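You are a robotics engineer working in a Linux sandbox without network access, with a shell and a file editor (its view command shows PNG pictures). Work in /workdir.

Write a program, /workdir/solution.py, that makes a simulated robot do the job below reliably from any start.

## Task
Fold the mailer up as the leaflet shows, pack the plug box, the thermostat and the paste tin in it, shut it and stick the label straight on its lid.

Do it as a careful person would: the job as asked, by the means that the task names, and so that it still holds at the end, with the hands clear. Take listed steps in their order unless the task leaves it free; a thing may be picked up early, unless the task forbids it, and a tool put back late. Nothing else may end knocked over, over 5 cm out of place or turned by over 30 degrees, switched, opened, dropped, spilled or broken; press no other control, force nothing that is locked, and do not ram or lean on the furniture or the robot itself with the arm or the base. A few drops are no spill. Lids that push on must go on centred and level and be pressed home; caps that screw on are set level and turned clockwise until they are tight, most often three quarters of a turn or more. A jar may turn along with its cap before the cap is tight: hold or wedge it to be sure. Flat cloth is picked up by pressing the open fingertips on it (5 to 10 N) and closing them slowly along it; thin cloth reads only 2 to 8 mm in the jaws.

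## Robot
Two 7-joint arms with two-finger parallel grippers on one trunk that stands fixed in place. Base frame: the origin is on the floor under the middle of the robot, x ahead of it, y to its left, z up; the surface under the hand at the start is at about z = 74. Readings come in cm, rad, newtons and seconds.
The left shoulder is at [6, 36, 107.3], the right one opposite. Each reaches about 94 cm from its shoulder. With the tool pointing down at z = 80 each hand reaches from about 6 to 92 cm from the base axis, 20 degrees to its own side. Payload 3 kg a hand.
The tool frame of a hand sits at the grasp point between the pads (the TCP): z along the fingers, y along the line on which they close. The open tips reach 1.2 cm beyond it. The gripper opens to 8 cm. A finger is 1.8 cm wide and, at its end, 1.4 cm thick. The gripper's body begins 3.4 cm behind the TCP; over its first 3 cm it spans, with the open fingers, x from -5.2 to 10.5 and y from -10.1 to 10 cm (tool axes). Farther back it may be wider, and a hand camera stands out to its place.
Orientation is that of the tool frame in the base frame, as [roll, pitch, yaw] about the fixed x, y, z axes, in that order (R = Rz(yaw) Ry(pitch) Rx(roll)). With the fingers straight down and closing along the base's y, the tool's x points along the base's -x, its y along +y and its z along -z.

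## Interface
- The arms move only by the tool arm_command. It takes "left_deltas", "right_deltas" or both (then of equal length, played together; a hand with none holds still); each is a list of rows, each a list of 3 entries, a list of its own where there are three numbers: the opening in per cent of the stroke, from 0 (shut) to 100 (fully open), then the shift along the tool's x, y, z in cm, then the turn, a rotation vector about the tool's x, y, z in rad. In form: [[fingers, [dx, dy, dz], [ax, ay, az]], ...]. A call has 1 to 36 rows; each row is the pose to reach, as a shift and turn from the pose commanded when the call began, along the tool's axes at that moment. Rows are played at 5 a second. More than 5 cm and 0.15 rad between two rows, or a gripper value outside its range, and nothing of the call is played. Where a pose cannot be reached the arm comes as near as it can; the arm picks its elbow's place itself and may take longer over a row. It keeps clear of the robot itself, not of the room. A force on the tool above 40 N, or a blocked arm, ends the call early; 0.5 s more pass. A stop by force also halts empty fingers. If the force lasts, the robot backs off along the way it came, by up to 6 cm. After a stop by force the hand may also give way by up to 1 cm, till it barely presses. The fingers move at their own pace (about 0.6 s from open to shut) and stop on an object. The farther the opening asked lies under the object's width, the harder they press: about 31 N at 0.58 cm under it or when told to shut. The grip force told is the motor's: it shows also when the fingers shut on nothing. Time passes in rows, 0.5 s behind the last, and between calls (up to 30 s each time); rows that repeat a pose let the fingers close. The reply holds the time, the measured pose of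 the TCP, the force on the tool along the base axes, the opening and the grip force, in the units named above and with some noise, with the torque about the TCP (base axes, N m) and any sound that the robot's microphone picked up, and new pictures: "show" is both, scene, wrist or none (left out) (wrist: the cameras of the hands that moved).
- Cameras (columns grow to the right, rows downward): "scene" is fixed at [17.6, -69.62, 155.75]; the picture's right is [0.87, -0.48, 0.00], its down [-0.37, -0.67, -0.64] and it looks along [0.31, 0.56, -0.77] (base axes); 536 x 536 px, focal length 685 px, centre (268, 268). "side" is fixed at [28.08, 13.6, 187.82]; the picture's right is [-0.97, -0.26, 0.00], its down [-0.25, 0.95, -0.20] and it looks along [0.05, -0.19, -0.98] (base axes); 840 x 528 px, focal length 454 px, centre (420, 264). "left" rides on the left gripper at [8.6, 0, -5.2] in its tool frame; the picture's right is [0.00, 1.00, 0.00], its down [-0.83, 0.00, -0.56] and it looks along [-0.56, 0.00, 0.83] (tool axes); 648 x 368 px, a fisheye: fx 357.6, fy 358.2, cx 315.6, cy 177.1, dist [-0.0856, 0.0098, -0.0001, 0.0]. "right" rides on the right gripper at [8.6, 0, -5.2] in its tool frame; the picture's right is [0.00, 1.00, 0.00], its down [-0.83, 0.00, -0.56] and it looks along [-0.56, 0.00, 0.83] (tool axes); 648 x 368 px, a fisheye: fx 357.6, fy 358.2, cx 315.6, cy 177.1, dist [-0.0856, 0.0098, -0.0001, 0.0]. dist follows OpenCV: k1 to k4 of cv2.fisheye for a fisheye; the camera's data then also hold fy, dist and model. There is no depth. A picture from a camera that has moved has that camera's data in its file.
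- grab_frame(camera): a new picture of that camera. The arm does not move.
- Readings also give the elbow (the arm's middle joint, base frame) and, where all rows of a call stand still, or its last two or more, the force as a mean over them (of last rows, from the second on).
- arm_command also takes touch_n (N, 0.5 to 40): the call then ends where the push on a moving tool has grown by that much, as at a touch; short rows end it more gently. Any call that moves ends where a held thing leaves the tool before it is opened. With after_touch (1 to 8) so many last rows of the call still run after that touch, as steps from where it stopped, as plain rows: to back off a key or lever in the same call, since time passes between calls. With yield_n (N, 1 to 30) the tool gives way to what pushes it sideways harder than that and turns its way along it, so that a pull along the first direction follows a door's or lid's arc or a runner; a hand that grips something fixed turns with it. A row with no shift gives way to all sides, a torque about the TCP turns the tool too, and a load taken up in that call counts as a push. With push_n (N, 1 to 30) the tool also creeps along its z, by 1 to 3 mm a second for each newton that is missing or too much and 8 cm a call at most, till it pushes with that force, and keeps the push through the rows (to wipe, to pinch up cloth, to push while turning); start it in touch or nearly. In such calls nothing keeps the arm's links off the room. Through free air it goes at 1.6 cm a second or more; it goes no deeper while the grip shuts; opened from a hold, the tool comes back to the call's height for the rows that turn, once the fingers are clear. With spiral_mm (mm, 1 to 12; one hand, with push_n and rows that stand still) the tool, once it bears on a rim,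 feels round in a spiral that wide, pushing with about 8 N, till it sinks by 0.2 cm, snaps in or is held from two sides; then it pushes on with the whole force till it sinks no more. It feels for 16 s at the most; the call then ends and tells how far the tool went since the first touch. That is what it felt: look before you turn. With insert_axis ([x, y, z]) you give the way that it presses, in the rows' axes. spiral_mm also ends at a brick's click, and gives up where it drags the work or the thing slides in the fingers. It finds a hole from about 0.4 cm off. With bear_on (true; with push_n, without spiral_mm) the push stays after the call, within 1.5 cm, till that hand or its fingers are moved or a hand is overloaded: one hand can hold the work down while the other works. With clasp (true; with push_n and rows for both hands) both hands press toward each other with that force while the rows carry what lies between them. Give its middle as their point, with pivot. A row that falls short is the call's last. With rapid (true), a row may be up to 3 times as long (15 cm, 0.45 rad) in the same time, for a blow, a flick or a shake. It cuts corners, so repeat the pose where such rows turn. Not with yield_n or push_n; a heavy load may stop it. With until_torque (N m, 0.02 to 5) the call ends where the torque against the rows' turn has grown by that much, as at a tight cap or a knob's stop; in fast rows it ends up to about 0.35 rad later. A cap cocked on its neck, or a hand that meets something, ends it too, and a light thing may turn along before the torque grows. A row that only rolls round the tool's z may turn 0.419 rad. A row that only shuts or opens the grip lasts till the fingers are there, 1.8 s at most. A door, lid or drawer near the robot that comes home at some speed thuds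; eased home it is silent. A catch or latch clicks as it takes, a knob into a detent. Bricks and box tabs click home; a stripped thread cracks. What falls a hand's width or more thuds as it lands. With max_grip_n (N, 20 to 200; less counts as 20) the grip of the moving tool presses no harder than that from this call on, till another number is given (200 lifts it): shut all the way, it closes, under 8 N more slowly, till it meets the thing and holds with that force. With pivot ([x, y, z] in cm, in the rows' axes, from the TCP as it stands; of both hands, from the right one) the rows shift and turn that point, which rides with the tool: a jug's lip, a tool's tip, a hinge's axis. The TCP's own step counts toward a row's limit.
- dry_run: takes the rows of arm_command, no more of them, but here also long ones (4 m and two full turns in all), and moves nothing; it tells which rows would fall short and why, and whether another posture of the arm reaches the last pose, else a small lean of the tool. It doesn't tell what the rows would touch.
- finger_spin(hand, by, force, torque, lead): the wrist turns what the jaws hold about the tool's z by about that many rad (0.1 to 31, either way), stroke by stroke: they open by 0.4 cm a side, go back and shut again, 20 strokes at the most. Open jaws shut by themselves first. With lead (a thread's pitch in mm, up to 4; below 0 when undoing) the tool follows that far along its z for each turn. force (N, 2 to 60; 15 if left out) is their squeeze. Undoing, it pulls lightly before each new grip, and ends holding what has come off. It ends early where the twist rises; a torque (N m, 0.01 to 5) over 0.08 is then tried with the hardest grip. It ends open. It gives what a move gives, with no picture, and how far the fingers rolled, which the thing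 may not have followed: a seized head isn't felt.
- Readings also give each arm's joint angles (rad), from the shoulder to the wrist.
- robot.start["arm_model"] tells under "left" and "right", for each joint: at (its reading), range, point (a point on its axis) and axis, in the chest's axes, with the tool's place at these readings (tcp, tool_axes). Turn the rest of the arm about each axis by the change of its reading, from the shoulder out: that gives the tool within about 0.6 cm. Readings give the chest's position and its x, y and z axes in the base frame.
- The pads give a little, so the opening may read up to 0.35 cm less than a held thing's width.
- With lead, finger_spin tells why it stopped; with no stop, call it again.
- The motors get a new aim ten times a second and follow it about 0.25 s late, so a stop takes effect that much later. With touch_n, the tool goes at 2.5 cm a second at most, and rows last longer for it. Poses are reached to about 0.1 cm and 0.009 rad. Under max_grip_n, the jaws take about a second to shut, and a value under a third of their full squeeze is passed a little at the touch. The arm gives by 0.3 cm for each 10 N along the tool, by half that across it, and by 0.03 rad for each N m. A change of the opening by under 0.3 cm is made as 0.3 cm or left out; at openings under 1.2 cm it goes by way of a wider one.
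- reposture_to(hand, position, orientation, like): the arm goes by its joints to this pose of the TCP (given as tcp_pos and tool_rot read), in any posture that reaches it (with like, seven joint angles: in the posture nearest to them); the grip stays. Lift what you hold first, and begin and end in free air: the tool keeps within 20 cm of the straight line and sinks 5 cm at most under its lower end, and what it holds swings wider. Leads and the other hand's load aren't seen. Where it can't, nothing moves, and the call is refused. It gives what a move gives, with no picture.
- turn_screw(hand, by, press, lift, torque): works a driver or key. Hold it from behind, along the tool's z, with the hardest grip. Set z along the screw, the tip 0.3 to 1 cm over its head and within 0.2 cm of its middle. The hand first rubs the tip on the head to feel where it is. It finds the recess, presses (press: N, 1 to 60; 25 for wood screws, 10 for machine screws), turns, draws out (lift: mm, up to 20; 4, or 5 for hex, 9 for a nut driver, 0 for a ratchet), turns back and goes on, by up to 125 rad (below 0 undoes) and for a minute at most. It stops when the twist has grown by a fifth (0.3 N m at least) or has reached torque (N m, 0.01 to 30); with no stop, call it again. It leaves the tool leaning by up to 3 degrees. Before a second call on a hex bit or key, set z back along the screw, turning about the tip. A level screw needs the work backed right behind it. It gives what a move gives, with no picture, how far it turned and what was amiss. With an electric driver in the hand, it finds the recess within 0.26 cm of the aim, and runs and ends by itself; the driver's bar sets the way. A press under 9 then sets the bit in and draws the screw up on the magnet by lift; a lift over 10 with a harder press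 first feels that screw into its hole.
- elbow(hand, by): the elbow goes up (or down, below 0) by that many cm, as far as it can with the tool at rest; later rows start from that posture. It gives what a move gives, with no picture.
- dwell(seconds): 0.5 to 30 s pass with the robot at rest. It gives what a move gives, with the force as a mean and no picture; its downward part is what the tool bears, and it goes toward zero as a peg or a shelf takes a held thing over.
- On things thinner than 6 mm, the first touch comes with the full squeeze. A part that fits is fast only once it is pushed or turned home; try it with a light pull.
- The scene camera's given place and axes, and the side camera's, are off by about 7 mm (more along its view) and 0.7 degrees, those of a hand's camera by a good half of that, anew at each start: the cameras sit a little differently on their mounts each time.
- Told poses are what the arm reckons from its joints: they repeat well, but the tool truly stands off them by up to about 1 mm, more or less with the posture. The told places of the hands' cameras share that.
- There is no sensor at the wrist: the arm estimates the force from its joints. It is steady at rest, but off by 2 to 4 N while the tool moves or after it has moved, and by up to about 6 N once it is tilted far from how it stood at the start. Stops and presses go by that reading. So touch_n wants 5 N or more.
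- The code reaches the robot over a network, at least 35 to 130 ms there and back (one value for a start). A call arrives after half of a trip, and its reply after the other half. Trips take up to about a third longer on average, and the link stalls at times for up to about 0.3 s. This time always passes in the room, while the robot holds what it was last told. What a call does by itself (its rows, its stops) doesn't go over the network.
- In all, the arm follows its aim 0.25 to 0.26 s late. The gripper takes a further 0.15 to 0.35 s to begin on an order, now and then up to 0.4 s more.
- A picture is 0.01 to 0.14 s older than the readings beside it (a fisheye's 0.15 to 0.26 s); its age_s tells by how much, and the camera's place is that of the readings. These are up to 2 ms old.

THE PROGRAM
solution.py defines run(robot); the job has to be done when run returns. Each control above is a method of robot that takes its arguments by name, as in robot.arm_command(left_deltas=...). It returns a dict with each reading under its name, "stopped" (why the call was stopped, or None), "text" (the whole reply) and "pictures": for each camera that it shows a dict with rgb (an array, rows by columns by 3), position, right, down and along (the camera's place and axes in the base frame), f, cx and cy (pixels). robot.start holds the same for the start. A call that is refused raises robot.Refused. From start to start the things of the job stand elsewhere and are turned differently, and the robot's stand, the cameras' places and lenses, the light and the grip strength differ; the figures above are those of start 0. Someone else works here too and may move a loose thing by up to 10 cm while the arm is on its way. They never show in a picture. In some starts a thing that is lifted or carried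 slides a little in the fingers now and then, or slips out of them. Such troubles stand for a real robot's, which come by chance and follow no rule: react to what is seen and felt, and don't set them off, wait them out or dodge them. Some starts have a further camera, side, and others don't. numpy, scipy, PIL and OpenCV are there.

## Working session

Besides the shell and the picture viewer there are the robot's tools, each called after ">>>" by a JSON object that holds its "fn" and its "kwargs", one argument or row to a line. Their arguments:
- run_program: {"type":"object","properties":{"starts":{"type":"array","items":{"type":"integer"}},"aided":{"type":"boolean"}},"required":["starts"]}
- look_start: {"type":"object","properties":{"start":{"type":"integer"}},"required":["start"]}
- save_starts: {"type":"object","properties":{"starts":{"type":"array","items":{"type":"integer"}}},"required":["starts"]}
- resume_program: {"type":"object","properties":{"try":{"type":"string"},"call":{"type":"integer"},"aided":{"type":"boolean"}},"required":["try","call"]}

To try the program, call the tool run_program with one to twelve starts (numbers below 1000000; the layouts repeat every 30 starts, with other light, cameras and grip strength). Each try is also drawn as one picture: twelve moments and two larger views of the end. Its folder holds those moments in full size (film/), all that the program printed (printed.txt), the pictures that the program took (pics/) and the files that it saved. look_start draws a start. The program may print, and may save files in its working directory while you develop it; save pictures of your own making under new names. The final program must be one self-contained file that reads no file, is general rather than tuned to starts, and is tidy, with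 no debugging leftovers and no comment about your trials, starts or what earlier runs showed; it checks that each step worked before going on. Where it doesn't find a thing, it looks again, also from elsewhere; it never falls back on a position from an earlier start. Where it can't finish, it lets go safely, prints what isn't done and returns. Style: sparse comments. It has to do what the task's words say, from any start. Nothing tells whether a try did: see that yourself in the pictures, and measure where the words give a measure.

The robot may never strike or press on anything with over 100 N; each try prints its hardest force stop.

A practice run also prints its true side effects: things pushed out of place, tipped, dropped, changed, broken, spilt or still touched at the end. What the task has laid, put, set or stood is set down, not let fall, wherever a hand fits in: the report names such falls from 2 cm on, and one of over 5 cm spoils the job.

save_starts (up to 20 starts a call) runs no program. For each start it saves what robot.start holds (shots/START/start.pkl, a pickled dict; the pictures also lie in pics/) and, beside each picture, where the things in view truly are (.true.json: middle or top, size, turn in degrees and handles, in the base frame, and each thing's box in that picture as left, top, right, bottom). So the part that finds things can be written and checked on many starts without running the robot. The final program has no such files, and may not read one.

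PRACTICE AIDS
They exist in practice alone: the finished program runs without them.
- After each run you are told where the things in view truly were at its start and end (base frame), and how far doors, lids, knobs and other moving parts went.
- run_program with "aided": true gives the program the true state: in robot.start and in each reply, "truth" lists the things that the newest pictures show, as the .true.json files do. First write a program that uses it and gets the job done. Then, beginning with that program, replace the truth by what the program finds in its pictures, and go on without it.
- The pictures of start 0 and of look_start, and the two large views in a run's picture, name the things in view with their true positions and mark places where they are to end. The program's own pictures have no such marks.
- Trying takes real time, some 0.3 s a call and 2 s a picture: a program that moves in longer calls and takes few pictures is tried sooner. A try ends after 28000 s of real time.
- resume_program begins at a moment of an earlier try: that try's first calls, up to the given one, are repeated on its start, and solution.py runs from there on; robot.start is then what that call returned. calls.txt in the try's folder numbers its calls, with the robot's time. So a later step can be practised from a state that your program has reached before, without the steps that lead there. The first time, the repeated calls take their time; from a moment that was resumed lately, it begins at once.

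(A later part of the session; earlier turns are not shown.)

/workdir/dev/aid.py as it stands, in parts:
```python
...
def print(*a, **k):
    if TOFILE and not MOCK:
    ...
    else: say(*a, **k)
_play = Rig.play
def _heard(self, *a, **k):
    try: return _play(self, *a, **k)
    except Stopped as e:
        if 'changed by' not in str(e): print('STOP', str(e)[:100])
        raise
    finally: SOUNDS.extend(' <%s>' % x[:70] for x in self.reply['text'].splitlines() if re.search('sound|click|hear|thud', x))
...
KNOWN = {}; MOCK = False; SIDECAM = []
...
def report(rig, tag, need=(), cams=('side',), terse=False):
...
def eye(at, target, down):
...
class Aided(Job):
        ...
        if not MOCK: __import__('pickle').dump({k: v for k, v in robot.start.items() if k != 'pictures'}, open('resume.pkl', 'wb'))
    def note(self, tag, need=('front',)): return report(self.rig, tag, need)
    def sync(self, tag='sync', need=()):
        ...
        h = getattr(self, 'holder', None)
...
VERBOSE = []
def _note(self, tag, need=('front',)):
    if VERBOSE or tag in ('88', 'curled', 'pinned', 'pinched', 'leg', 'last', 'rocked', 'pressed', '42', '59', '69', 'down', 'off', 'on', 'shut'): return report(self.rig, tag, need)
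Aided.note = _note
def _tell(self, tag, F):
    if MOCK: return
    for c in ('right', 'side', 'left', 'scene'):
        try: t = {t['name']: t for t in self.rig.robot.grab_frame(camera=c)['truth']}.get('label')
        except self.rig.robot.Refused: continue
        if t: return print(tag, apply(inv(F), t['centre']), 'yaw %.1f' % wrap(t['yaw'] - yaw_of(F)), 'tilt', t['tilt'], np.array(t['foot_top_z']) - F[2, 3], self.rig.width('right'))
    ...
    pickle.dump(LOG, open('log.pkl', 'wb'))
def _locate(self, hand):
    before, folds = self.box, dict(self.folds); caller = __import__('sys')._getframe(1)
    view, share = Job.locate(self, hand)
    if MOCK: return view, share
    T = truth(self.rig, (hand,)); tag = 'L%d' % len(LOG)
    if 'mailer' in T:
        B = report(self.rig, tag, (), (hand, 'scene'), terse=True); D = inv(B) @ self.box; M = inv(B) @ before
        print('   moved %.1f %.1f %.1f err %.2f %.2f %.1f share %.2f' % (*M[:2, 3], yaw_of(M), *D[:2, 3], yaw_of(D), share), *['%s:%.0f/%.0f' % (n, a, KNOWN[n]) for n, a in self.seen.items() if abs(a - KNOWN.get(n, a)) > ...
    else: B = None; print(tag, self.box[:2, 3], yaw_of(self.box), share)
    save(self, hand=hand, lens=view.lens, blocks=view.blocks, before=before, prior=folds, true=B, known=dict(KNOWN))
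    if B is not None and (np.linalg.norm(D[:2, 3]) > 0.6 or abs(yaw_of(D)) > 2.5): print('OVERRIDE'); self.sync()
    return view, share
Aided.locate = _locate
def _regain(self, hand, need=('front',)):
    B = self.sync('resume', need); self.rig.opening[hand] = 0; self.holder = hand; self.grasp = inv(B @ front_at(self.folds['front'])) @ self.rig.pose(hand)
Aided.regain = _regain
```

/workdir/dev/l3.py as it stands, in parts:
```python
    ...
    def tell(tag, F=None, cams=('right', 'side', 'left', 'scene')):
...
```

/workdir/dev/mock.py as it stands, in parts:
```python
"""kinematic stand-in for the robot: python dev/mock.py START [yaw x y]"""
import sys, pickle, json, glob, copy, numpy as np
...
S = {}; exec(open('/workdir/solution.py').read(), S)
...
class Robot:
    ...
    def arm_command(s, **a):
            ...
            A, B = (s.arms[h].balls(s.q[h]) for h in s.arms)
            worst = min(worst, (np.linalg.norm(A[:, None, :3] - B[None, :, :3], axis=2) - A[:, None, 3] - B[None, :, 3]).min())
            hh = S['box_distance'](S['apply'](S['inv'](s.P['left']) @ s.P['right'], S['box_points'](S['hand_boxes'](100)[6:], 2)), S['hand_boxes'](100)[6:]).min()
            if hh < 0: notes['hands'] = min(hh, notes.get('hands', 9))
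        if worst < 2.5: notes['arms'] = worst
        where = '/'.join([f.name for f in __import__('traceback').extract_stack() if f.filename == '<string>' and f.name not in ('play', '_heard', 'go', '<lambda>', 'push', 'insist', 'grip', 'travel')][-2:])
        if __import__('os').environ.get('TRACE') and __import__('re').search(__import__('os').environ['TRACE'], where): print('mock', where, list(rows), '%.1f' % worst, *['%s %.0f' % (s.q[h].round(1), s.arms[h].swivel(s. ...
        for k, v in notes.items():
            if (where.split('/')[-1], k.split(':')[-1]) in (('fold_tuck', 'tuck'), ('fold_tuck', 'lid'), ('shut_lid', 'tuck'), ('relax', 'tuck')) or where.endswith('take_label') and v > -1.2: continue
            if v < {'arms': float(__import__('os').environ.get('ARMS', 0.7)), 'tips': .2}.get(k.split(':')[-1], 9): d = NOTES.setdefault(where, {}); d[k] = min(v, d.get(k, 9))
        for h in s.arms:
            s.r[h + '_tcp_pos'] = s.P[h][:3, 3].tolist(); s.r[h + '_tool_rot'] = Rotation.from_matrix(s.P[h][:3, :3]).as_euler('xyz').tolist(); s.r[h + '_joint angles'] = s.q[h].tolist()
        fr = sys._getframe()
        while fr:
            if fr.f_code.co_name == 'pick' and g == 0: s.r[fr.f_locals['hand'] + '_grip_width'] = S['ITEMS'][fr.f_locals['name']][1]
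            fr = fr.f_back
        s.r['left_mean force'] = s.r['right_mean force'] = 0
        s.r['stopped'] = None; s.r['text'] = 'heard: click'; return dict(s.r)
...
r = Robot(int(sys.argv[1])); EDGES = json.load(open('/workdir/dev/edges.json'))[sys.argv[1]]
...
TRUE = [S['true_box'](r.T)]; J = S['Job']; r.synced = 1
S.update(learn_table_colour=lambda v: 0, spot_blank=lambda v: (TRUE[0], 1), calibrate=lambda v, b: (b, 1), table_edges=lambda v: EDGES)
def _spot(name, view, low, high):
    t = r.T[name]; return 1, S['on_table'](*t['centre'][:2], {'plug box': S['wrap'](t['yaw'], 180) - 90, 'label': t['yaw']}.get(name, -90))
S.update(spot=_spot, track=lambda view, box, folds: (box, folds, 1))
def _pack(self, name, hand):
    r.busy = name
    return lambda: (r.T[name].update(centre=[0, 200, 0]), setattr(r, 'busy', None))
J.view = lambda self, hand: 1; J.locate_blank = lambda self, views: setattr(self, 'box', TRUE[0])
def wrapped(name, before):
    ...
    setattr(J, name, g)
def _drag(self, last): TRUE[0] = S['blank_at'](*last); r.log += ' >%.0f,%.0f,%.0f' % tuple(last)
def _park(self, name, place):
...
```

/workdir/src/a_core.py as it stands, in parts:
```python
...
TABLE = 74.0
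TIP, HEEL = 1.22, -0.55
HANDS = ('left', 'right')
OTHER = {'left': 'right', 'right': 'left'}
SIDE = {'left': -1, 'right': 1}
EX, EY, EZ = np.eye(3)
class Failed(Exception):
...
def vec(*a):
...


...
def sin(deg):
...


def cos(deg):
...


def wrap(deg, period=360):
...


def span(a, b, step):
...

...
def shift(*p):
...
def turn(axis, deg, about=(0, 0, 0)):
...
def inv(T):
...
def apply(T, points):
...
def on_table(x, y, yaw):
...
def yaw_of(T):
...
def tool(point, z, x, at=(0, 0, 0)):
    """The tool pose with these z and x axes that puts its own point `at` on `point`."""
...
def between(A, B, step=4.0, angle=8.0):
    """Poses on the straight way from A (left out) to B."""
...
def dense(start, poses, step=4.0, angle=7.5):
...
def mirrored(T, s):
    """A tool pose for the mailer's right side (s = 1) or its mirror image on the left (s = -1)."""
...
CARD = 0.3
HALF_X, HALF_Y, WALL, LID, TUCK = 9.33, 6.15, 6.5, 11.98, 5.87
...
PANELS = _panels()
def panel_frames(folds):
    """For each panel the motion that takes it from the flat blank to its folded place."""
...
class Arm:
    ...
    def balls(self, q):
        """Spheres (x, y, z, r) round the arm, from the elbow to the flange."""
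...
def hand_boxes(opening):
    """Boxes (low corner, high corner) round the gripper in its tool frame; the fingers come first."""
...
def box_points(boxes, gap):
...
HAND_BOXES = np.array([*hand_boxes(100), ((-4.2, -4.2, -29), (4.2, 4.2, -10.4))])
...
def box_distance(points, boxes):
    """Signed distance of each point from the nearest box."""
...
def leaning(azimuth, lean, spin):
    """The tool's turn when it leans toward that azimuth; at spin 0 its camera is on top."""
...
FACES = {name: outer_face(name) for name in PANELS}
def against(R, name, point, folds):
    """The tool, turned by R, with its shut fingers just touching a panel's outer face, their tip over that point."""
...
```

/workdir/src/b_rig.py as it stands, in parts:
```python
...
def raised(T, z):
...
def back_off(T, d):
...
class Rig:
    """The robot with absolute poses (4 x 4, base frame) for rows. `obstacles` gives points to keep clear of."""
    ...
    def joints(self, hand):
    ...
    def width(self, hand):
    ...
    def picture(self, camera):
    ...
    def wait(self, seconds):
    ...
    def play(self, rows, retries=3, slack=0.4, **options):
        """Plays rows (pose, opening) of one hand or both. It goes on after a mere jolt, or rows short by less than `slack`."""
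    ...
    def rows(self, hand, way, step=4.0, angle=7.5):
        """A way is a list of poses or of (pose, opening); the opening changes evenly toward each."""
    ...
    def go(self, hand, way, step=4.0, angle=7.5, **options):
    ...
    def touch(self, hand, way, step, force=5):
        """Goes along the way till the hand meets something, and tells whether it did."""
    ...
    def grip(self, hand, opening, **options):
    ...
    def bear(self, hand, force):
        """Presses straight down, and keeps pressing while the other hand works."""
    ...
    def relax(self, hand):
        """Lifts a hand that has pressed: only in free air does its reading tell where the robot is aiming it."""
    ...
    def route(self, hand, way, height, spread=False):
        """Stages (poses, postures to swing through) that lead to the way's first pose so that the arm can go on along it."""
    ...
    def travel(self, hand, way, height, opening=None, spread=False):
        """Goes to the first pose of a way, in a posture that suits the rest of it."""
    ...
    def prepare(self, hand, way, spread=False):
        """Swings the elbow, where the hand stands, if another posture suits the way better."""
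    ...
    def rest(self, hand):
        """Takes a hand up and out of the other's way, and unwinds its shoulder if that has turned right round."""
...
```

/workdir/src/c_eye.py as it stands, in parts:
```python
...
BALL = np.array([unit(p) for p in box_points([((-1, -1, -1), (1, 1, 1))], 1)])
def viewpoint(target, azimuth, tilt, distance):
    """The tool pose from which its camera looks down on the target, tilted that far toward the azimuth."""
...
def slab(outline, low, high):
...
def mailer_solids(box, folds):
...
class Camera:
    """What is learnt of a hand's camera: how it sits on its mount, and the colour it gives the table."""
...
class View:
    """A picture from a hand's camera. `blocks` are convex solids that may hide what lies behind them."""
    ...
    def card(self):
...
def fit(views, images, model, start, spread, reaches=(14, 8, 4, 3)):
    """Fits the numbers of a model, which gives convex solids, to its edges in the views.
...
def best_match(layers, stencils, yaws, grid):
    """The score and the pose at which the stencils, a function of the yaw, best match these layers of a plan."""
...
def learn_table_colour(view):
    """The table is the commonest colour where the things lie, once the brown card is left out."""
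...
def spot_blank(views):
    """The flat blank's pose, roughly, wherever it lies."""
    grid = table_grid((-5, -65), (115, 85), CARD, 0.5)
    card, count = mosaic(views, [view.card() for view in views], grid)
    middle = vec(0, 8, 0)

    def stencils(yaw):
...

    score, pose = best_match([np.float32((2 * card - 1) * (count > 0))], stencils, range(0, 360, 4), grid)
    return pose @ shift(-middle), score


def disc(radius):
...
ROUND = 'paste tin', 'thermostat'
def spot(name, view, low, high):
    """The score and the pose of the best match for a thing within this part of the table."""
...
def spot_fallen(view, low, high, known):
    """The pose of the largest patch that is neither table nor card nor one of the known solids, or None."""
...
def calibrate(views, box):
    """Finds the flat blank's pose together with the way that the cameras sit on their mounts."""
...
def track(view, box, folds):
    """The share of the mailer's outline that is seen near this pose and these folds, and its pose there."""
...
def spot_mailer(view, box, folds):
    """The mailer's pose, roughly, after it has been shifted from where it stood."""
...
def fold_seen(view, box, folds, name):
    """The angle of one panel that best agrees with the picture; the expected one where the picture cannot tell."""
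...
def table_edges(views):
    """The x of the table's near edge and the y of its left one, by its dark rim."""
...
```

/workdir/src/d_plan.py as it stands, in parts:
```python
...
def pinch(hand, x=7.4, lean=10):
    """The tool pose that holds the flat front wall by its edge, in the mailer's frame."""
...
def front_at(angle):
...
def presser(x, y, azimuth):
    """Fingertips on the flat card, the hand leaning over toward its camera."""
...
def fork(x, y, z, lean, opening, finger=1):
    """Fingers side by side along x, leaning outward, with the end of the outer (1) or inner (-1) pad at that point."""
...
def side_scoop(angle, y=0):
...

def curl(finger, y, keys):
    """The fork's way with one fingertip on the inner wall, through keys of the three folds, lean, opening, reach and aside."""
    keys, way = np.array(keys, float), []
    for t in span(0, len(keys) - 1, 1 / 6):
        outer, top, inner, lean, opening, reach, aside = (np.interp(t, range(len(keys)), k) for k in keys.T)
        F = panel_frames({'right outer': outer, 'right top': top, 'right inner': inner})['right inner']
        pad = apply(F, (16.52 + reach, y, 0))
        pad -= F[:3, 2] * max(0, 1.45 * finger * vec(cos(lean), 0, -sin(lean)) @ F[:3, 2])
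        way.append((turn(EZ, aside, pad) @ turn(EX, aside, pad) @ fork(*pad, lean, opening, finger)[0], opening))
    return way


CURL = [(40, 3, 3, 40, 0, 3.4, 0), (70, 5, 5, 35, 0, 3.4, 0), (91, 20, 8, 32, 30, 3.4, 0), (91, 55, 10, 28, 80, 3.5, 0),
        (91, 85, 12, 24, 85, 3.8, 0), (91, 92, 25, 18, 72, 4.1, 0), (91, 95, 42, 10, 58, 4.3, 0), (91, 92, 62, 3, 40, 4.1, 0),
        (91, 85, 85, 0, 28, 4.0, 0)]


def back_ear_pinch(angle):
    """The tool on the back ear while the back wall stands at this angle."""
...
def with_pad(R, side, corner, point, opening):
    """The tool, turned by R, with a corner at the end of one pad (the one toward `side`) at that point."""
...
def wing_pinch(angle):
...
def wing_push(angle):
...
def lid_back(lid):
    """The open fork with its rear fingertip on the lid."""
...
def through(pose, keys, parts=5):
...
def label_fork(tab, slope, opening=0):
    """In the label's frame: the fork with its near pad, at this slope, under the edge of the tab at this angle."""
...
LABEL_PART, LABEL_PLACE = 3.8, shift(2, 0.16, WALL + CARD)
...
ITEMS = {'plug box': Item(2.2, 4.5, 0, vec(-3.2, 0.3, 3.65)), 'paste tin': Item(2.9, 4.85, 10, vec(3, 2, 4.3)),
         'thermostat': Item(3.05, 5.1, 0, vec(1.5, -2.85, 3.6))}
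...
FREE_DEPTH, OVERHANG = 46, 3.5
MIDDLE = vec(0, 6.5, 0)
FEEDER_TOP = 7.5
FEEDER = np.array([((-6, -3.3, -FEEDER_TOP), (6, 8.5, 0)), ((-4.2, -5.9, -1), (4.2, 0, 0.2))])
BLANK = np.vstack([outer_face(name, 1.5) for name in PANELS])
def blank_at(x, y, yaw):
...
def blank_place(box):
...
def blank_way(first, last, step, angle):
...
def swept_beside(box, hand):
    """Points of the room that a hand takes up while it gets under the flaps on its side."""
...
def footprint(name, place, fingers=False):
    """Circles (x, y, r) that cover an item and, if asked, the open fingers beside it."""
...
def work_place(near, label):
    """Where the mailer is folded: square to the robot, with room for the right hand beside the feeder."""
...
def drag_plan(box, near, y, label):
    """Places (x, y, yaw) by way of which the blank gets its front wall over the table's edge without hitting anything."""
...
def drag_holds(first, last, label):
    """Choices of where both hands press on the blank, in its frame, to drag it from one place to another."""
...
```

```bash
cd /workdir; cat > src/e_job.py <<'EOF'


# ---------------------------------------------------------------- the job

class Job:
    """`box` and `folds` are the mailer as last known; `holder` is the hand that pinches its front wall, at `grasp`."""

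    def __init__(self, robot):
        self.rig = Rig(robot, self.obstacles)
        self.cameras = {hand: Camera() for hand in HANDS}
        self.box, self.folds, self.items = np.eye(4), {}, {}
        self.holder = self.grasp = self.near = self.left = self.label = None

    def obstacles(self):
        points = [apply(self.box @ F, FACES[name][::37]) for name, F in panel_frames(self.folds).items()]
        if self.label is not None:
            points.append(apply(self.label, box_points(FEEDER, 2)))
        return np.vstack(points)

    def placed(self, hand, way):
        """A way given for the mailer's right side, on this hand's side of it in the base frame."""
        return [(self.box @ mirrored(T, SIDE[hand]), opening) for T, opening in way]

    def outward(self, hand, distance):
        return shift(distance * SIDE[hand] * self.box[:3, 0])

    # ------------------------------------------------------------ looking

    def view(self, hand):
        rig = self.rig
        rig.wait(0.5)
        blocks = []
        for h in HANDS:
            boxes = hand_boxes(12.5 * rig.width(h)) + vec(-0.25, 0.25)[:, None]
            blocks += [apply(rig.pose(h), box_points([b], 99)) for b in (boxes[:7] if h == hand else boxes)]
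        blocks += [ball[:3] + ball[3] * BALL for ball in rig.arms[OTHER[hand]].balls(rig.joints(OTHER[hand]))]
        return View(rig.picture(hand), self.cameras[hand], blocks)

    def look(self, hand, target, azimuth, tilt, distance, height=100):
        """A view of the target; the azimuth is counted from ahead toward the hand's own side."""
        for aim in ((azimuth, tilt), ((azimuth + 180) / 2, tilt + 10), (180, 34)):
            pose = viewpoint(target, -SIDE[hand] * aim[0], aim[1], distance)
            if self.rig.route(hand, [pose], height):
                break
        self.rig.travel(hand, [pose], height)
        return self.view(hand)

    def survey(self):
        """Finds the table's edges and the things, and learns from several views of the blank how the cameras sit."""
        wide = {h: self.look(h, vec(55, y, TABLE), 180, 15, 52) for h, y in (('left', 34), ('right', -20))}
        for view in wide.values():
            learn_table_colour(view)
        views = list(wide.values())
        for _ in range(3):
            target = np.clip(apply(spot_blank(views), MIDDLE), (50, -2, 0), (60, 10, TABLE))
            views = []
            for hand in HANDS:
                self.rig.rest(OTHER[hand])
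                views += [self.look(hand, target, *aim) for aim in ((50, 20, 38), (130, 25, 46), (215, 15, 42))]
            self.rig.rest('right')
            self.box, share = calibrate(views, spot_blank(views))
            if share > 0.7:
                break
        else:
            raise Failed('the flat blank was not found')
        self.near, self.left = table_edges(list(wide.values()))
        self.label = self.search('label', 'right', vec(55, -25), wide['right']) @ shift(0, 0, FEEDER_TOP)
        self.items = {name: self.search(name, 'left', vec(55, 34), wide['left']) for name in ITEMS}

    def search(self, name, hand, around, view=None):
        """Looks for a thing all over the table, from one place after another."""
        low, high, views = vec(self.near, -50), vec(self.near + 52, self.left), []
        stands = [np.clip(around, (48, -30), (62, 40))] + [vec(x, -SIDE[hand] * y) for x, y in ((50, 40), (62, 25), (52, 5))]
        for stand in stands:
            views.append(view or self.look(hand, vec(*stand, TABLE), 180, 15, 46, 104))
            score, pose = spot(name, views[-1], low, high)
            if score > 0.3:
                return pose
            view = None
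        for view in views if name in self.items else ():
            pose = self.fallen(name, view, low, high)
            if pose is not None:
                return pose
        raise Failed(f'the {name} was not found')

    def fallen(self, name, view, low, high):
        """The pose of an item that lies any way up in this part of the table, or None."""
        known = [apply(self.label, box_points(FEEDER[:1] + vec(-1, 1)[:, None], 99))]
        known += mailer_solids(self.box, self.folds) if self.folds else []
        for other, place in self.items.items():
            if other != name:
                known += [slab(disc(r + 0.8) + (x, y, 0), TABLE, TABLE + 4) for x, y, r in footprint(other, place)]
        return spot_fallen(view, np.maximum(low, (self.near + 1.5, -50)),
                           np.minimum(high, (self.near + FREE_DEPTH, self.left - 1.5)), known)

    def locate_blank(self, views):
        box = spot_blank(views)
        x, _, share = fit(views, [view.card() for view in views], lambda x: mailer_solids(on_table(*x), {}),
                          np.r_[box[:2, 3], yaw_of(box)], (3, 3, 10))
        if share > 0.6:
            self.box = on_table(*x)
        return share > 0.6

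    def find_blank(self):
        """Finds the flat blank from where the hands stand, or else from higher up."""
        if self.locate_blank([self.view(h) for h in HANDS]):
            return
        views = []
        for hand in HANDS:
            self.rig.rest(OTHER[hand])
            views.append(self.look(hand, vec(52, -8 * SIDE[hand], TABLE), 130, 25, 48))
        self.rig.rest('right')
        if not self.locate_blank(views):
            raise Failed('the flat blank was not found')

    def locate(self, hand, azimuth=90, tilt=34, across=3):
        """Finds the mailer as it stands now with this hand's camera, and returns the view."""
        for aim in ((azimuth, tilt, 42), (azimuth + 30, 20, 50)):
            view = self.look(hand, apply(self.box, (across * SIDE[hand], 3, 3)), *aim, 104)
            share, box = track(view, self.box, self.folds)
            if share < 0.7:
                share, box = max((share, box), track(view, spot_mailer(view, self.box, self.folds), self.folds), key=lambda s: s[0])
            if share > 0.45:
                break
        else:
            raise Failed('the mailer was not found')
        self.box = box
        if self.holder:
            _, y, z = apply(inv(box), self.rig.pose(self.holder)[:3, 3]) - PANELS['front'][1]
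            self.folds['front'] = np.degrees(np.arctan2(z, -y))
            self.grasp = inv(box @ front_at(self.folds['front'])) @ self.rig.pose(self.holder)
        return view

    def fold(self, step, hand, name, least, *aim):
        """Does a step until the panel is seen to stay folded at least that far."""
        for _ in range(3):
            step(hand)
            if fold_seen(self.locate(hand, *aim), self.box, self.folds, name) > least:
                return
        raise Failed(f'the {name} does not stay folded')

    # ------------------------------------------------------------ handling the items

    def item_gap(self, name, place):
        """The room that is left between an item at this place, with the fingers beside it, and the other items."""
        gaps = [99]
        for other, T in self.items.items():
            if other != name:
                for A, B in ((footprint(name, place, True), footprint(other, T)),
                             (footprint(name, place), footprint(other, T, other not in ROUND))):
                    gaps.append((np.linalg.norm(A[:, None, :2] - B[:, :2], axis=2) - A[:, 2:] - B[:, 2]).min())
        return min(gaps)

    def hover(self, name, grasp):
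        """Takes the open left hand over an item, wherever that now is. Returns its frame, and whether it stands upright."""
        def room(frame):
            around = box_distance(apply(inv(frame @ grasp), self.obstacles()), HAND_BOXES).min() + 0.5
            return min(1, self.item_gap(name, frame), around)

        for _ in range(6):
            item = self.items[name]
            frame = max((item @ turn(EZ, a) for a in ((0, -30, 30, -60, 60, -90) if name in ROUND else (0,))), key=room)
            self.rig.travel('left', [back_off(frame @ grasp, 11), frame @ grasp], 92, 100)
            view, low, high = self.view('left'), item[:2, 3] - 13, item[:2, 3] + 13
            score, seen = spot(name, view, low, high)
            if score < 0.45:
                seen = self.fallen(name, view, low, high)
            if seen is None:
                self.items[name] = self.search(name, 'left', item[:2, 3])
                continue
            self.items[name] = seen = on_table(*seen[:2, 3], -90) if name in ROUND else seen
            if np.linalg.norm((seen - item)[:2, 3]) < 1.5 and abs(wrap(yaw_of(seen) - yaw_of(item))) < 20:
                return seen @ inv(item) @ frame, score >= 0.45
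            self.tell('item %s moved %s score %.2f' % (name, (seen - item)[:2, 3], score))
        raise Failed(f'the {name} was not found')

    def pick(self, name, lean=0):
        """Takes an item in the left hand and returns the tool's pose in the item's frame."""
        rig, item = self.rig, ITEMS[name]
        for _ in range(5):
            grasp = tool(vec(0, 0, item.height), vec(0, sin(lean), -cos(lean)), -EY)
            frame, upright = self.hover(name, grasp)
            grasp[2, 3] = item.height if upright else 2.3
            G = frame @ grasp
            rig.go('left', [back_off(G, 5)])
            if not rig.touch('left', [G], 0.5, 12):
                rig.grip('left', 0, max_grip_n=200)
                if abs(rig.width('left') - item.width) < 0.3 or not upright and rig.width('left') > 1.2:
                    return grasp
                rig.grip('left', 100)
            self.tell('missed %s upright %s' % (name, upright))
            rig.go('left', [back_off(G, 7)])
        raise Failed(f'could not take the {name}')

    def carry(self, name, grasp, places):
        """Takes the held item over these places on the table, no higher than the other items call for."""
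        way = [self.rig.aim['left']] + [place @ grasp for place in places]
        free = all(self.item_gap(name, T @ inv(grasp)) > 0 for T in dense(way[0], way[1:], 2, 15))
        self.rig.go('left', [shift(0, 0, 1.6 if free else 5.6) @ T for T in way])

    def set_down(self, name, grasp, place):
        P = place @ shift(0, 0, 0.1) @ grasp
        self.rig.touch('left', [P], 0.3, 10)
        self.rig.grip('left', 100)
        self.rig.go('left', [back_off(P, 8)])
        self.items[name] = place

    def slipped(self, name):
        """Gets out of the way of an item that has left the fingers, and lets it come to rest."""
        rig = self.rig
        self.items[name] = on_table(*rig.aim['left'][:2, 3], -90)
        rig.go('left', [raised(rig.aim['left'], TABLE + 14)])
        rig.wait(4)

    def park(self, name, place):
        grasp = self.pick(name)
        try:
            self.carry(name, grasp, [place])
            self.set_down(name, grasp, place)
        except Slipped:
            self.slipped(name)
            self.items[name] = self.search(name, 'left', self.items[name][:2, 3])

    def pack(self, name):
        """Brings an item round the open lid and over the left wall, and sets it down inside."""
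        rig, place = self.rig, ITEMS[name].place
        grasp = self.pick(name, ITEMS[name].lean)
        x, y, _ = apply(inv(self.box), rig.aim['left'][:3, 3])
        gate = self.box @ shift(-27, place[1] - 3, 0)
        over = [self.box @ shift(*p, 8.4) @ grasp for p in ((-16, place[1] - 3), place[:2] - (2, 3), place[:2])]
        P = self.box @ shift(place - grasp[2, 3] * EZ) @ grasp
        try:
            self.carry(name, grasp, [self.box @ shift(-27, y, 0)] * int(x > -27 and y > 3) + [gate])
            rig.go('left', over)
            if rig.touch('left', [P], 0.5, 10) and rig.aim['left'][2, 3] > P[2, 3] + 1.5:
                self.tell('blocked')
                rig.go('left', over[::-1] + [gate @ shift(0, 0, 2) @ grasp])
                return self.set_down(name, grasp, gate)
            rig.grip('left', min(100, 12.5 * (rig.width('left') + 0.6)))
            rig.go('left', over[:0:-1], step=1.5)
        except Slipped:
            self.slipped(name)

    def holds(self, view, name):
        score, pose = spot(name, view, self.box[:2, 3] - 7, self.box[:2, 3] + 7)
        return score > 0.22 and (np.abs(apply(inv(self.box), pose[:3, 3])[:2]) < (7.5, 5)).all()

    # ------------------------------------------------------------ laying the blank out

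    def make_room(self, swept):
        """Sets aside the items that are in the way of these points."""
        swept = cKDTree(swept[swept[:, 2] < TABLE + 5.5, :2])
        spots = [on_table(x, y, -90) for x in np.arange(self.near + 7, 83) for y in np.arange(self.left - 5, 25, -1)
                 if np.hypot(x - 6, y - 36) < 76]

        def clear(name, place):
            circles = footprint(name, place)
            return (swept.query(circles[:, :2])[0] - circles[:, 2]).min()

        for _ in range(9):
            due = [name for name in ITEMS if clear(name, self.items[name]) < 1.5]
            if self.item_gap('plug box', self.items['plug box']) < 0.3:
                due = sorted(ROUND, key=lambda name: np.linalg.norm((self.items[name] - self.items['plug box'])[:2, 3]))
            if not due:
                return self.rig.rest('left')
            name, here = due[0], self.items[due[0]][:2, 3]
            for place in sorted(spots, key=lambda T: np.linalg.norm(T[:2, 3] - here) - 1.2 * T[1, 3]):
                if clear(name, place) > 2.5 and self.item_gap(name, place) > 1:
                    self.park(name, place)
                    break
            else:
                break
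        raise Failed('could not clear the work place')

    def blank_off(self, place):
        miss = blank_place(self.box) - place
        return max(np.hypot(*miss[:2]), abs(wrap(miss[2])) / 4)

    def drag(self, last):
        """Slides the flat blank to a place under the fingertips of both hands; tells whether all went as planned."""
        rig, first = self.rig, blank_place(self.box)
        first[2] = last[2] + wrap(first[2] - last[2])
        way = [blank_at(*p) for p in [first, *blank_way(first, last, 0.45, 1.2)]]
        aloft = {h: shift(0, -5 * SIDE[h], 24) for h in HANDS}
        for holds in drag_holds(first, last, self.label):
            ways = {h: [B @ holds[h] for B in way] for h in HANDS}
            leads = {h: [aloft[h] @ ways[h][0]] + ways[h][::4] for h in HANDS}
            if all(rig.route(h, leads[h], 86) for h in HANDS):
                break
        else:
            raise Failed('the blank is out of reach')
        for hand in sorted(HANDS, key=lambda h: SIDE[h] * (leads[h][0] - rig.aim[h])[1, 3]):
            rig.travel(hand, leads[hand], 86, 0, spread=True)
        if self.locate_blank([self.view(h) for h in HANDS]) and self.blank_off(first) > 1.5:
            self.tell('blank moved')
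            return False
        for z, step in ((5, 4), (0.7, 2), (-0.05, 0.1)):
            rig.play({h: rig.rows(h, [shift(0, 0, z) @ ways[h][0]], step) for h in HANDS})
        rig.play({h: [(shift(0, 0, -0.05) @ T, 0) for T in ways[h]] for h in HANDS})
        rig.play({h: rig.rows(h, [shift(0, 0, 2) @ rig.aim[h], aloft[h] @ rig.aim[h]]) for h in HANDS})
        self.find_blank()
        self.note('dragged')
        return self.blank_off(last) < 4

    def lay_out(self):
        """Clears the work place and brings the blank there, its front wall jutting out over the table's edge."""
        place = work_place(self.near, self.label)
        for _ in range(6):
            stops, swept = drag_plan(self.box, self.near, place[1, 3], self.label)
            self.make_room(np.vstack([swept, swept_beside(place, 'left'), apply(place, BLANK)]))
            if all(map(self.drag, stops)):
                overhang = self.near - apply(self.box, (7, -HALF_Y - WALL, 0))[0]
                if abs(overhang - OVERHANG) < 1.3 and abs(wrap(yaw_of(self.box) + 90)) < 8:
                    return place
        raise Failed('the blank would not slide to the edge')

    # ------------------------------------------------------------ holding the mailer

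    def hold_down(self, hand, T):
        rig = self.rig
        rig.travel(hand, [shift(0, 0, 5) @ T, T], 90, 0, spread=True)
        rig.go(hand, [shift(0, 0, 0.6) @ T], step=1.5)
        rig.go(hand, [shift(0, 0, -0.15) @ T], step=0.08)
        rig.bear(hand, 20)

    def pinch_card(self, hand, force=200):
        """Shuts the fingers and tells whether one layer of card is between them."""
        self.rig.grip(hand, 0, max_grip_n=force)
        return 0.12 < self.rig.width(hand) < 0.5

    def let_go(self, hand):
        self.rig.grip(hand, max(30, self.rig.opening[hand]))
        self.rig.go(hand, [back_off(self.rig.aim[hand], 6)], step=1.5)

    def unhand(self, hand):
        self.rig.relax(hand)
        self.rig.go(hand, [shift(0, 0, 4) @ self.rig.aim[hand]])
        self.rig.rest(hand)

    def take_panel(self, hand, way, opening, force, height=92):
        """Pinches a panel's edge at the first pose of a way, and returns the way in the base frame."""
        for _ in range(3):
            poses = self.placed(hand, way)
            G = poses[0][0]
            self.rig.travel(hand, [back_off(G, 5)] + [T for T, _ in poses], height, opening, spread=hand == self.holder)
            self.rig.go(hand, [G], step=1)
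            if self.pinch_card(hand, force):
                return poses
            self.tell('pinch missed %.2f' % self.rig.width(hand))
            self.let_go(hand)
            holder, self.holder = self.holder, None if hand == self.holder else self.holder
            self.locate(hand)
            self.holder = holder
        raise Failed('could not pinch the card')

    def take_front(self, hand, angle=72):
        """Hooks the front wall's edge with the heel of the near pad, raises it between the open fingers and pinches it."""
        rig, G = self.rig, pinch(hand, 6.5, 0) @ shift(0, 0, 0.9)
        P = self.box @ front_at(angle) @ G

        def hooking(a, lap, under=0):
            point = apply(self.box @ front_at(a), (G[0, 3], -HALF_Y - WALL + lap, -under))
            opening = np.interp(a, (30, angle), (100, 50))
            return tool(point, P[:3, 2], P[:3, 0], at=(0, opening / 25 * SIDE[hand], HEEL)), opening

        way = [hooking(0, -1.2, 0.3), hooking(0, 0.55, 0.3)]
        way += [hooking(a, np.interp(a, (0, 45, angle), (0.55, 0.65, 0.95))) for a in span(0, angle, 3)]
        rig.travel(hand, [back_off(way[0][0], 6)] + [T for T, _ in way], 88, 100, spread=True)
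        self.hold_down(OTHER[hand], self.box @ mirrored(presser(2, 3, 60), -SIDE[hand]))
        rig.go(hand, way[:1], step=1)
        rig.go(hand, way[1:10], step=0.3)
        rig.go(hand, way[9:] + [(P, 8)], step=0.4)
        if self.pinch_card(hand):
            self.holder, self.grasp, self.folds['front'] = hand, G, angle
        else:
            self.let_go(hand)
        self.note('pinched')
        self.unhand(OTHER[hand])

    def front_pose(self, angle, box=None):
        return (self.box if box is None else box) @ front_at(angle) @ self.grasp

    def bend_front(self, angle):
        self.rig.go(self.holder, [self.front_pose(a) for a in span(self.folds['front'], angle, 4)])
        self.folds['front'] = angle

    def slide(self, box):
        way = [shift(0, 0, 0.5) @ B for B in [self.box] + between(self.box, box, 1.5, 3)] + [box]
        self.rig.go(self.holder, [self.front_pose(self.folds['front'], B) for B in way])
        self.box = box

    def hold_front(self, hand):
        self.holder, self.grasp, self.folds['front'] = hand, pinch(hand), 82
        self.take_panel(hand, [(front_at(82) @ pinch('right'), 0)], 35, 200)

    def change_hands(self):
        old = self.holder
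        self.bend_front(82)
        self.let_go(old)
        self.rig.rest(old)
        self.hold_front(OTHER[old])

    def pin_walls(self, hand):
        """Sinks astride the front wall: one finger keeps it upright, the palm's far end holds the back wall's ear down."""
        def astride(z):
            pad = vec(7.5, -HALF_Y - 0.25, z)
            return turn(EZ, -11, pad) @ turn(EX, -4, pad) @ tool(pad, -EZ, EX, at=(0, 1.2, 0)), 30

        self.rig.go(hand, self.placed(hand, [astride(6), astride(4.3)]), step=0.5)
        self.rig.bear(hand, 25)
        self.holder, self.folds['front'] = None, 87
        self.note('pinned', ['back', 'front'])

    def hold_box(self, hand, x=6.9, y=-5.7, pitch=0):
        """Bears on a finished side wall with the palm, the fingers astride the front wall or ahead of it."""
        down = vec(0, -sin(pitch), -cos(pitch))
        way = self.placed(hand, [(tool(vec(x, y, z + 10 * sin(pitch)), down, EX), 30) for z in (9, 4.1)])
        self.rig.travel(hand, [T for T, _ in way], 90, 30, spread=True)
        self.rig.go(hand, way, step=0.8)
        self.rig.bear(hand, 25)

    def hold_rim(self, hand):
        """Bears on a side wall's outer edge with one fingertip, clear of the lid's way."""
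        T = tool(vec(HALF_X + CARD / 2, -3, WALL + CARD), vec(-sin(25), 0, -cos(25)), EX, at=(-0.2, -4.7, TIP))
        way = self.placed(hand, [(shift(2, 0, 5) @ T, 100), (shift(0, 0, 0.5) @ T, 100), (shift(0, 0, -0.1) @ T, 100)])
        self.rig.travel(hand, [T for T, _ in way], 92, 100, spread=True)
        self.rig.go(hand, way[:2], step=1)
        self.rig.go(hand, way[2:], step=0.1)
        self.rig.bear(hand, 20)

    # ------------------------------------------------------------ folding; card springs back, so it is bent past its place

    def set_front(self):
        rig, hand, other = self.rig, self.holder, OTHER[self.holder]
        x = abs(self.grasp[0, 3])

        def pushing(angle):
            point = apply(front_at(angle), (x, -HALF_Y - 5.3, 0))
            return tool(point, vec(-sin(10), 0, -cos(10)), EX, at=(0, 1.2, TIP)), 30

        self.bend_front(90)
        self.hold_down(other, self.box @ mirrored(presser(8.6, 3.5, 60), SIDE[other]))
        rig.go(hand, self.placed(hand, [pushing(90)]), step=0.2)
        rig.go(hand, self.placed(hand, map(pushing, span(90, 147, 3))))
        rig.wait(8)
        rig.go(hand, self.placed(hand, map(pushing, span(147, 72, 6))))
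        self.grasp, self.folds['front'] = pinch(hand), 84
        rig.go(hand, [(self.front_pose(84), 20)], step=0.3)
        held = self.pinch_card(hand)
        rig.rest(other)
        if not held:
            self.let_go(hand)
            self.hold_front(hand)

    def fold_front_ear(self, hand):
        rig, way = self.rig, []
        self.bend_front(90)
        for angle in span(-12, 143, 6):
            R = leaning(-10, np.interp(angle, (-12, 139), (20, 28)), np.interp(angle, (-12, 139), (-100, -90)))
            way.append((against(R, 'right front ear', (13.4, -10.3), {'front': 90, 'right front ear': angle}), 0))
        way = self.placed(hand, way)
        rig.travel(hand, [shift(0, 0, 7) @ way[0][0]] + [T for T, _ in way], 92, 0)
        rig.go(hand, way, step=1)
        rig.wait(5)
        rig.go(hand, way[:-14:-1])
        rig.go(hand, [shift(0, 0, 7) @ rig.aim[hand]])
        self.folds[hand + ' front ear'] = 81

    def scoop_up(self, hand, way, height):
        """Lifts the mailer's front, gets a finger under the edge at which the way begins, and goes along the way."""
        rig, way = self.rig, self.placed(hand, way)
        outside = self.outward(hand, 3) @ way[0][0]
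        rig.travel(hand, [shift(0, 0, 6) @ outside, outside] + [T for T, _ in way], 92, 100)
        down = rig.aim[self.holder]
        rig.go(self.holder, [shift(0, 0, height) @ self.front_pose(84)], step=1)
        rig.go(hand, [outside], step=1.5)
        rig.go(hand, way[:1], step=0.6)
        rig.go(self.holder, [down], step=0.6)
        rig.go(hand, way, step=1)
        return way

    def fold_back_ear(self, hand):
        way = self.scoop_up(hand, map(ear_scoop, span(23, 140, 6)), 7)
        self.rig.wait(5)
        self.rig.go(hand, way[:-14:-1])
        self.rig.go(hand, [shift(0, 0, 5) @ self.rig.aim[hand]])
        self.folds[hand + ' back ear'] = 81

    def lift_side(self, hand):
        """Creases a side flap so that it stands off the table and can be taken up later."""
        way = self.scoop_up(hand, map(side_scoop, span(9.5, 65, 5)), 4.5)
        self.rig.go(hand, way[:1:-1])
        self.rig.go(hand, [self.outward(hand, 2) @ self.rig.aim[hand]])
        self.folds[hand + ' outer'] = 22

    def raise_back(self, hand):
        """Pulls the back wall up by its ear, which turns between the pads."""
        way = self.take_panel(hand, [back_ear_pinch(a) for a in span(0, 90, 3)], 35, 22)
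        self.rig.go(hand, way[:21])
        level = [shift(0, 0, way[20][0][2, 3] - T[2, 3]) @ T for T, _ in way[20:]]
        self.rig.push(hand, level + level[-1:] * 8, 20, -EZ, bear_on=True)
        self.folds['back'] = 88

    def roll_side(self, hand):
        """Raises a side flap and curls it over the ears."""
        rig = self.rig
        lift = self.placed(hand, [side_scoop(a, -1) for a in span(9.5, 88, 5)])
        roll = self.placed(hand, curl(-1, CURL))
        outside, before = self.outward(hand, 2.5) @ lift[0][0], self.outward(hand, 3) @ roll[0][0]
        aside = self.outward(hand, 14) @ shift(0, 0, 3) @ lift[-1][0]
        later = [before] + [T for T, _ in roll + self.placed(hand, [astride_side(8.8, 3.95, 0, -7), astride_side(8.9, 3, 0)])]
        rig.travel(hand, [shift(0, 0, 8) @ outside, outside] + [T for T, _ in lift] + [aside] + later, 96, 100)
        rig.go(hand, [outside] + lift, step=1)
        rig.wait(3)
        rig.go(hand, [(aside, 0)], step=2)
        rig.prepare(hand, later)
        rig.go(hand, [before])
        rig.go(hand, roll, step=1)
        self.note('curled', [hand + ' outer', hand + ' top', hand + ' inner', 'front', 'back'])
        self.latch_side(hand)
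        self.folds.update({f'{hand} {part}': 90 for part in ('outer', 'top', 'inner', 'front ear', 'back ear')}, front=89, back=89)

    def latch_side(self, hand):
        """Squeezes and rocks the double wall till its tabs slip into their slots, and presses them home with the palm."""
        rig = self.rig

        def astride(*key):
            return self.placed(hand, [astride_side(*key)])

        rig.heard = ''
        for _ in range(4):
            rig.go(hand, astride(8.7, 3.95, 28), step=0.2)
            rig.grip(hand, 0, max_grip_n=200)
            for _ in range(3):
                rig.go(hand, astride(8.8, 3.95, 0, 6) + astride(8.8, 3.95, 0, -7), angle=1.5)
                if rig.width(hand) < 1.15:
                    break
            rig.grip(hand, 20)
            rig.go(hand, astride(8.9, 3.55, 20), step=0.1, angle=2)
            rig.grip(hand, 0)
            rig.grip(hand, 20)
            rig.go(hand, astride(8.95, 2.7, 20) * 3, step=0.06)
            self.note('pressed', [hand + ' outer', hand + ' top', hand + ' inner'])
            if 'click' in rig.heard:
                return rig.go(hand, astride(8.95, 9, 35), step=1)
        raise Failed(f'the {hand} wall did not click home')

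    def fold_wing(self, hand):
        rig, roll = self.rig, [wing_pinch(a) for a in span(0, 100, 6)]
        self.hold_box(OTHER[hand], 9, -11, 4)
        self.locate(hand)
        way = self.take_panel(hand, roll + [wing_push(a) for a in span(100, 154, 4)], 45, 20, 103)
        roll, push = way[:len(roll)], way[len(roll):]
        rig.go(hand, roll)
        rig.go(hand, push, step=0.5)
        self.note('over', ['lid', hand + ' wing'])
        rig.wait(10)
        rig.go(hand, push[::-1] + [self.outward(hand, 1.8) @ push[0][0]], step=1)
        rig.go(hand, [back_off(rig.aim[hand], 5)])
        self.folds[hand + ' wing'] = 88
        rig.rest(hand)
        self.unhand(OTHER[hand])

    def fold_tuck(self, hand):
        """Creases the tuck flap, but leaves it spring enough to hold the lid shut."""
        rig, bend = self.rig, through(tuck_pinch, [(0, 0), (-24, 40)])
        self.hold_box(OTHER[hand], 9, -11, 4)
        self.locate(hand)
        way = self.take_panel(hand, bend + through(tuck_press, [(-8, 28), (-20, 65), (-28, 100), (-32, 122)]), 60, 20, 104)
        bend, press = way[:len(bend)], way[len(bend):]
        rig.go(hand, bend)
        rig.wait(2)
        rig.grip(hand, 100)
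        rig.go(hand, [shift(0, 0, 1.5) @ press[0][0]] + press, step=0.5)
        self.note('over', ['lid', 'tuck'])
        rig.go(hand, press[:6:-1] + [shift(-3 * self.box[:3, 1] + 3 * EZ) @ press[7][0]], step=0.7)
        rig.go(hand, [shift(0, 0, 7) @ rig.aim[hand]])
        self.folds.update(tuck=66, lid=-12)
        rig.rest(hand)
        self.unhand(OTHER[hand])

    def tuck_in(self, hand):
        """Lowers the lid, squeezes the tuck flap under it past the front wall's edge, and pushes it down."""
        rig, lid = self.rig, self.folds['lid']
        self.hold_rim(OTHER[hand])
        self.locate(hand)
        lower = [lid_back(a) for a in span(lid - 10, 42, 4)] if lid < 35 else [lid_back(lid - 6)]
        enter = through(lid_front, [(max(44, lid), 62, 3.5), (50, 95, 3.8), (56, 115, 4.4), (68, 107, 4.3)])
        sink = [with_pad(tool(vec(0, 0, 0), -EZ, EX), EY, 0, vec(2.5, 1, z), 100) for z in (8, 7)]
        lower, enter, sink = (self.placed(hand, way) for way in (lower, enter, sink))
        rig.travel(hand, [back_off(lower[0][0], 5)] + [T for T, _ in lower + enter + sink], 103, 100)
        if rig.touch(hand, lower, 0.6, 16):
            raise Failed('a wing is in the way of the lid')
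        self.note('42', ['lid', 'tuck', 'left wing', 'right wing'])
        rig.go(hand, enter[:11], step=0.3)
        self.note('56', ['lid', 'tuck'])
        rig.go(hand, enter[10:], step=0.3)
        self.note('68', ['lid', 'tuck'])
        rig.go(hand, sink, step=0.2)
        self.note('down', ['lid', 'tuck'])
        rig.go(hand, [shift(0, 0, 8) @ rig.aim[hand]], step=1)
        self.folds.update({'lid': 90, 'tuck': 90, 'left wing': 90, 'right wing': 90})
        self.unhand(OTHER[hand])

    def press_lid(self, hand):
        """Holds the lid down till its crease has set."""
        way = self.placed(hand, [(tool(vec(0, -3.5, z), -EZ, EX), 0) for z in (13, 8.2)])
        self.rig.travel(hand, [T for T, _ in way], 88, 0)
        self.rig.go(hand, way, step=0.3)
        self.rig.bear(hand, 12)
        self.rig.wait(15)
        self.note('pressed', ['lid', 'tuck'])
        self.rig.relax(hand)
        self.folds['lid'] = 90

    def see_lid(self, hand):
        view = self.locate(hand, 90, 48, -5)
        self.folds['lid'] = fold_seen(view, self.box, self.folds, 'lid')
        self.tell('lid seen %d' % self.folds['lid'])
        return view

    # ------------------------------------------------------------ the label

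    def take_label(self):
        """Bends up the tab that juts out of the feeder, pinches it and peels the label off."""
        rig = self.rig
        for _ in range(4):
            view, here = self.look('right', self.label[:3, 3], 150, 20, 24), self.label[:2, 3]
            score, seen = spot('label', view, here - 13, here + 13)
            self.label = L = (seen if score > 0.6 else self.search('label', 'right', here)) @ shift(0, 0, FEEDER_TOP)
            if score <= 0.6 or np.linalg.norm(L[:2, 3] - here) > 4:
                continue
            way = [label_fork(a, 50, np.interp(a, (20, 50), (80, 18))) for a in span(0, 50, 3)]
            way = [(L @ T, opening) for T, opening in way]
            below = [shift(L[:3, :3] @ vec(0, y, -1.6)) @ way[0][0] for y in (-1.5, 0)]
            peel = [L @ shift(0, *offset) @ label_fork(slope, slope)[0] for slope, *offset in ((55, 1.5, 3), (70, 4, 12))]
            rig.travel('right', [back_off(below[0], 4)] + below + [T for T, _ in way] + peel, 95, 80)
            rig.go('right', below, step=0.5)
            rig.go('right', way, step=0.2)
            rig.grip('right', 0, max_grip_n=20)
            rig.grip('right', 0, max_grip_n=200)
            self.tell('hard', L)
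            if rig.width('right') < 0.3:
                return rig.go('right', peel, step=0.5)
            rig.go('right', way[::-1] + below[::-1], step=0.3)
        raise Failed('could not take the label')

    def lay_label(self):
        """Lands the label's far end, rolls the rest down, and lets go while the other hand pins it."""
        rig, L = self.rig, self.box @ LABEL_PLACE
        offsets = (5.5, 11), (5.5, 6.3), (3.2, 5.4), (1.2, 3), (0.3, 1.2), (0, 0.1), (-1.5, 1), (-3.5, 6)
        way = [L @ shift(0, *offset) @ label_fork(70, 70)[0] for offset in offsets]
        rig.travel('right', way, 96)
        rig.wait(1)
        self.tell('above', L)
        rig.go('right', way[1:6], step=0.3)
        d = vec(cos(150), sin(150), 0)
        pin = L @ tool(vec(-2.6, 3.9, 0), -d * sin(35) - EZ * cos(35), d, at=(0.9, 0, TIP))
        aside = shift(L[:3, :3] @ vec(-12, 0, 8)) @ pin
        rig.travel('left', [aside, shift(0, 0, 1) @ pin], 92, 0)
        rig.go('left', [shift(0, 0, 1) @ pin], step=1.5)
        rig.go('left', [shift(0, 0, -0.3) @ pin], step=0.1)
        rig.grip('right', 25)
        rig.go('right', way[6:], step=0.3)
        self.tell('free', L)
        rig.go('left', [shift(0, 0, 2) @ pin, aside], step=1.5)
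        rig.rest('left')

    def press_label(self, L):
        rig = self.rig
        spots = [L @ tool(vec(x, y * LABEL_PART, 0), -EZ, EX, at=(0, 0, TIP)) for y in (0, -1, 1) for x in (0, -2.4, 2.4)]
        rig.travel('right', [shift(0, 0, 3) @ spots[0]] + spots, 90, 0)
        for T in spots:
            rig.go('right', [shift(0, 0, 1) @ T], step=1.5)
            rig.go('right', [shift(0, 0, z) @ T for z in (-0.3, -0.3, -0.3, -0.3, 0.2, 0.6, 1)], step=0.2)
        self.tell('pressed', self.box @ LABEL_PLACE)
        rig.go('right', [shift(0, 0, 6) @ rig.aim['right']])

    def label_on_lid(self):
        """The label's pose in the mailer's frame, or None."""
        score, pose = spot('stuck label', self.locate('right'), self.box[:2, 3] - 5, self.box[:2, 3] + 5)
        pose = inv(self.box) @ pose
        self.tell('stuck %.2f %s %.1f' % (score, pose[:2, 3], wrap(yaw_of(pose), 180)))
        return shift(*pose[:2, 3], WALL + CARD) @ turn(EZ, wrap(yaw_of(pose), 180)) if score > 0.5 else None

    # ------------------------------------------------------------ the steps of the job

    def fold_up(self):
        for _ in range(3):
            place = self.lay_out()
            self.take_front('right')
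            if self.holder:
                break
            self.find_blank()
        else:
            raise Failed('could not take up the front wall')
        self.slide(place)
        self.locate('left')
        self.set_front()
        for hand in HANDS:
            if self.holder == hand:
                self.change_hands()
            self.locate(hand)
            self.fold(self.fold_front_ear, hand, hand + ' front ear', 50)
            self.fold(self.fold_back_ear, hand, hand + ' back ear', 55)
            self.fold(self.lift_side, hand, hand + ' outer', 10)
        self.raise_back('right')
        self.pin_walls('left')
        self.let_go('right')
        if fold_seen(self.locate('right'), self.box, self.folds, 'back') < 75:
            raise Failed('the back wall does not stand')
        self.roll_side('right')
        self.unhand('right')
        self.unhand('left')
        self.locate('right')
        self.hold_box('right')
        self.locate('left')
        self.roll_side('left')
        self.unhand('left')
        self.unhand('right')

    def fill(self):
        self.locate('left')
        for name in ITEMS:
            for _ in range(5):
                self.pack(name)
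                if self.holds(self.locate('left'), name):
                    break
            else:
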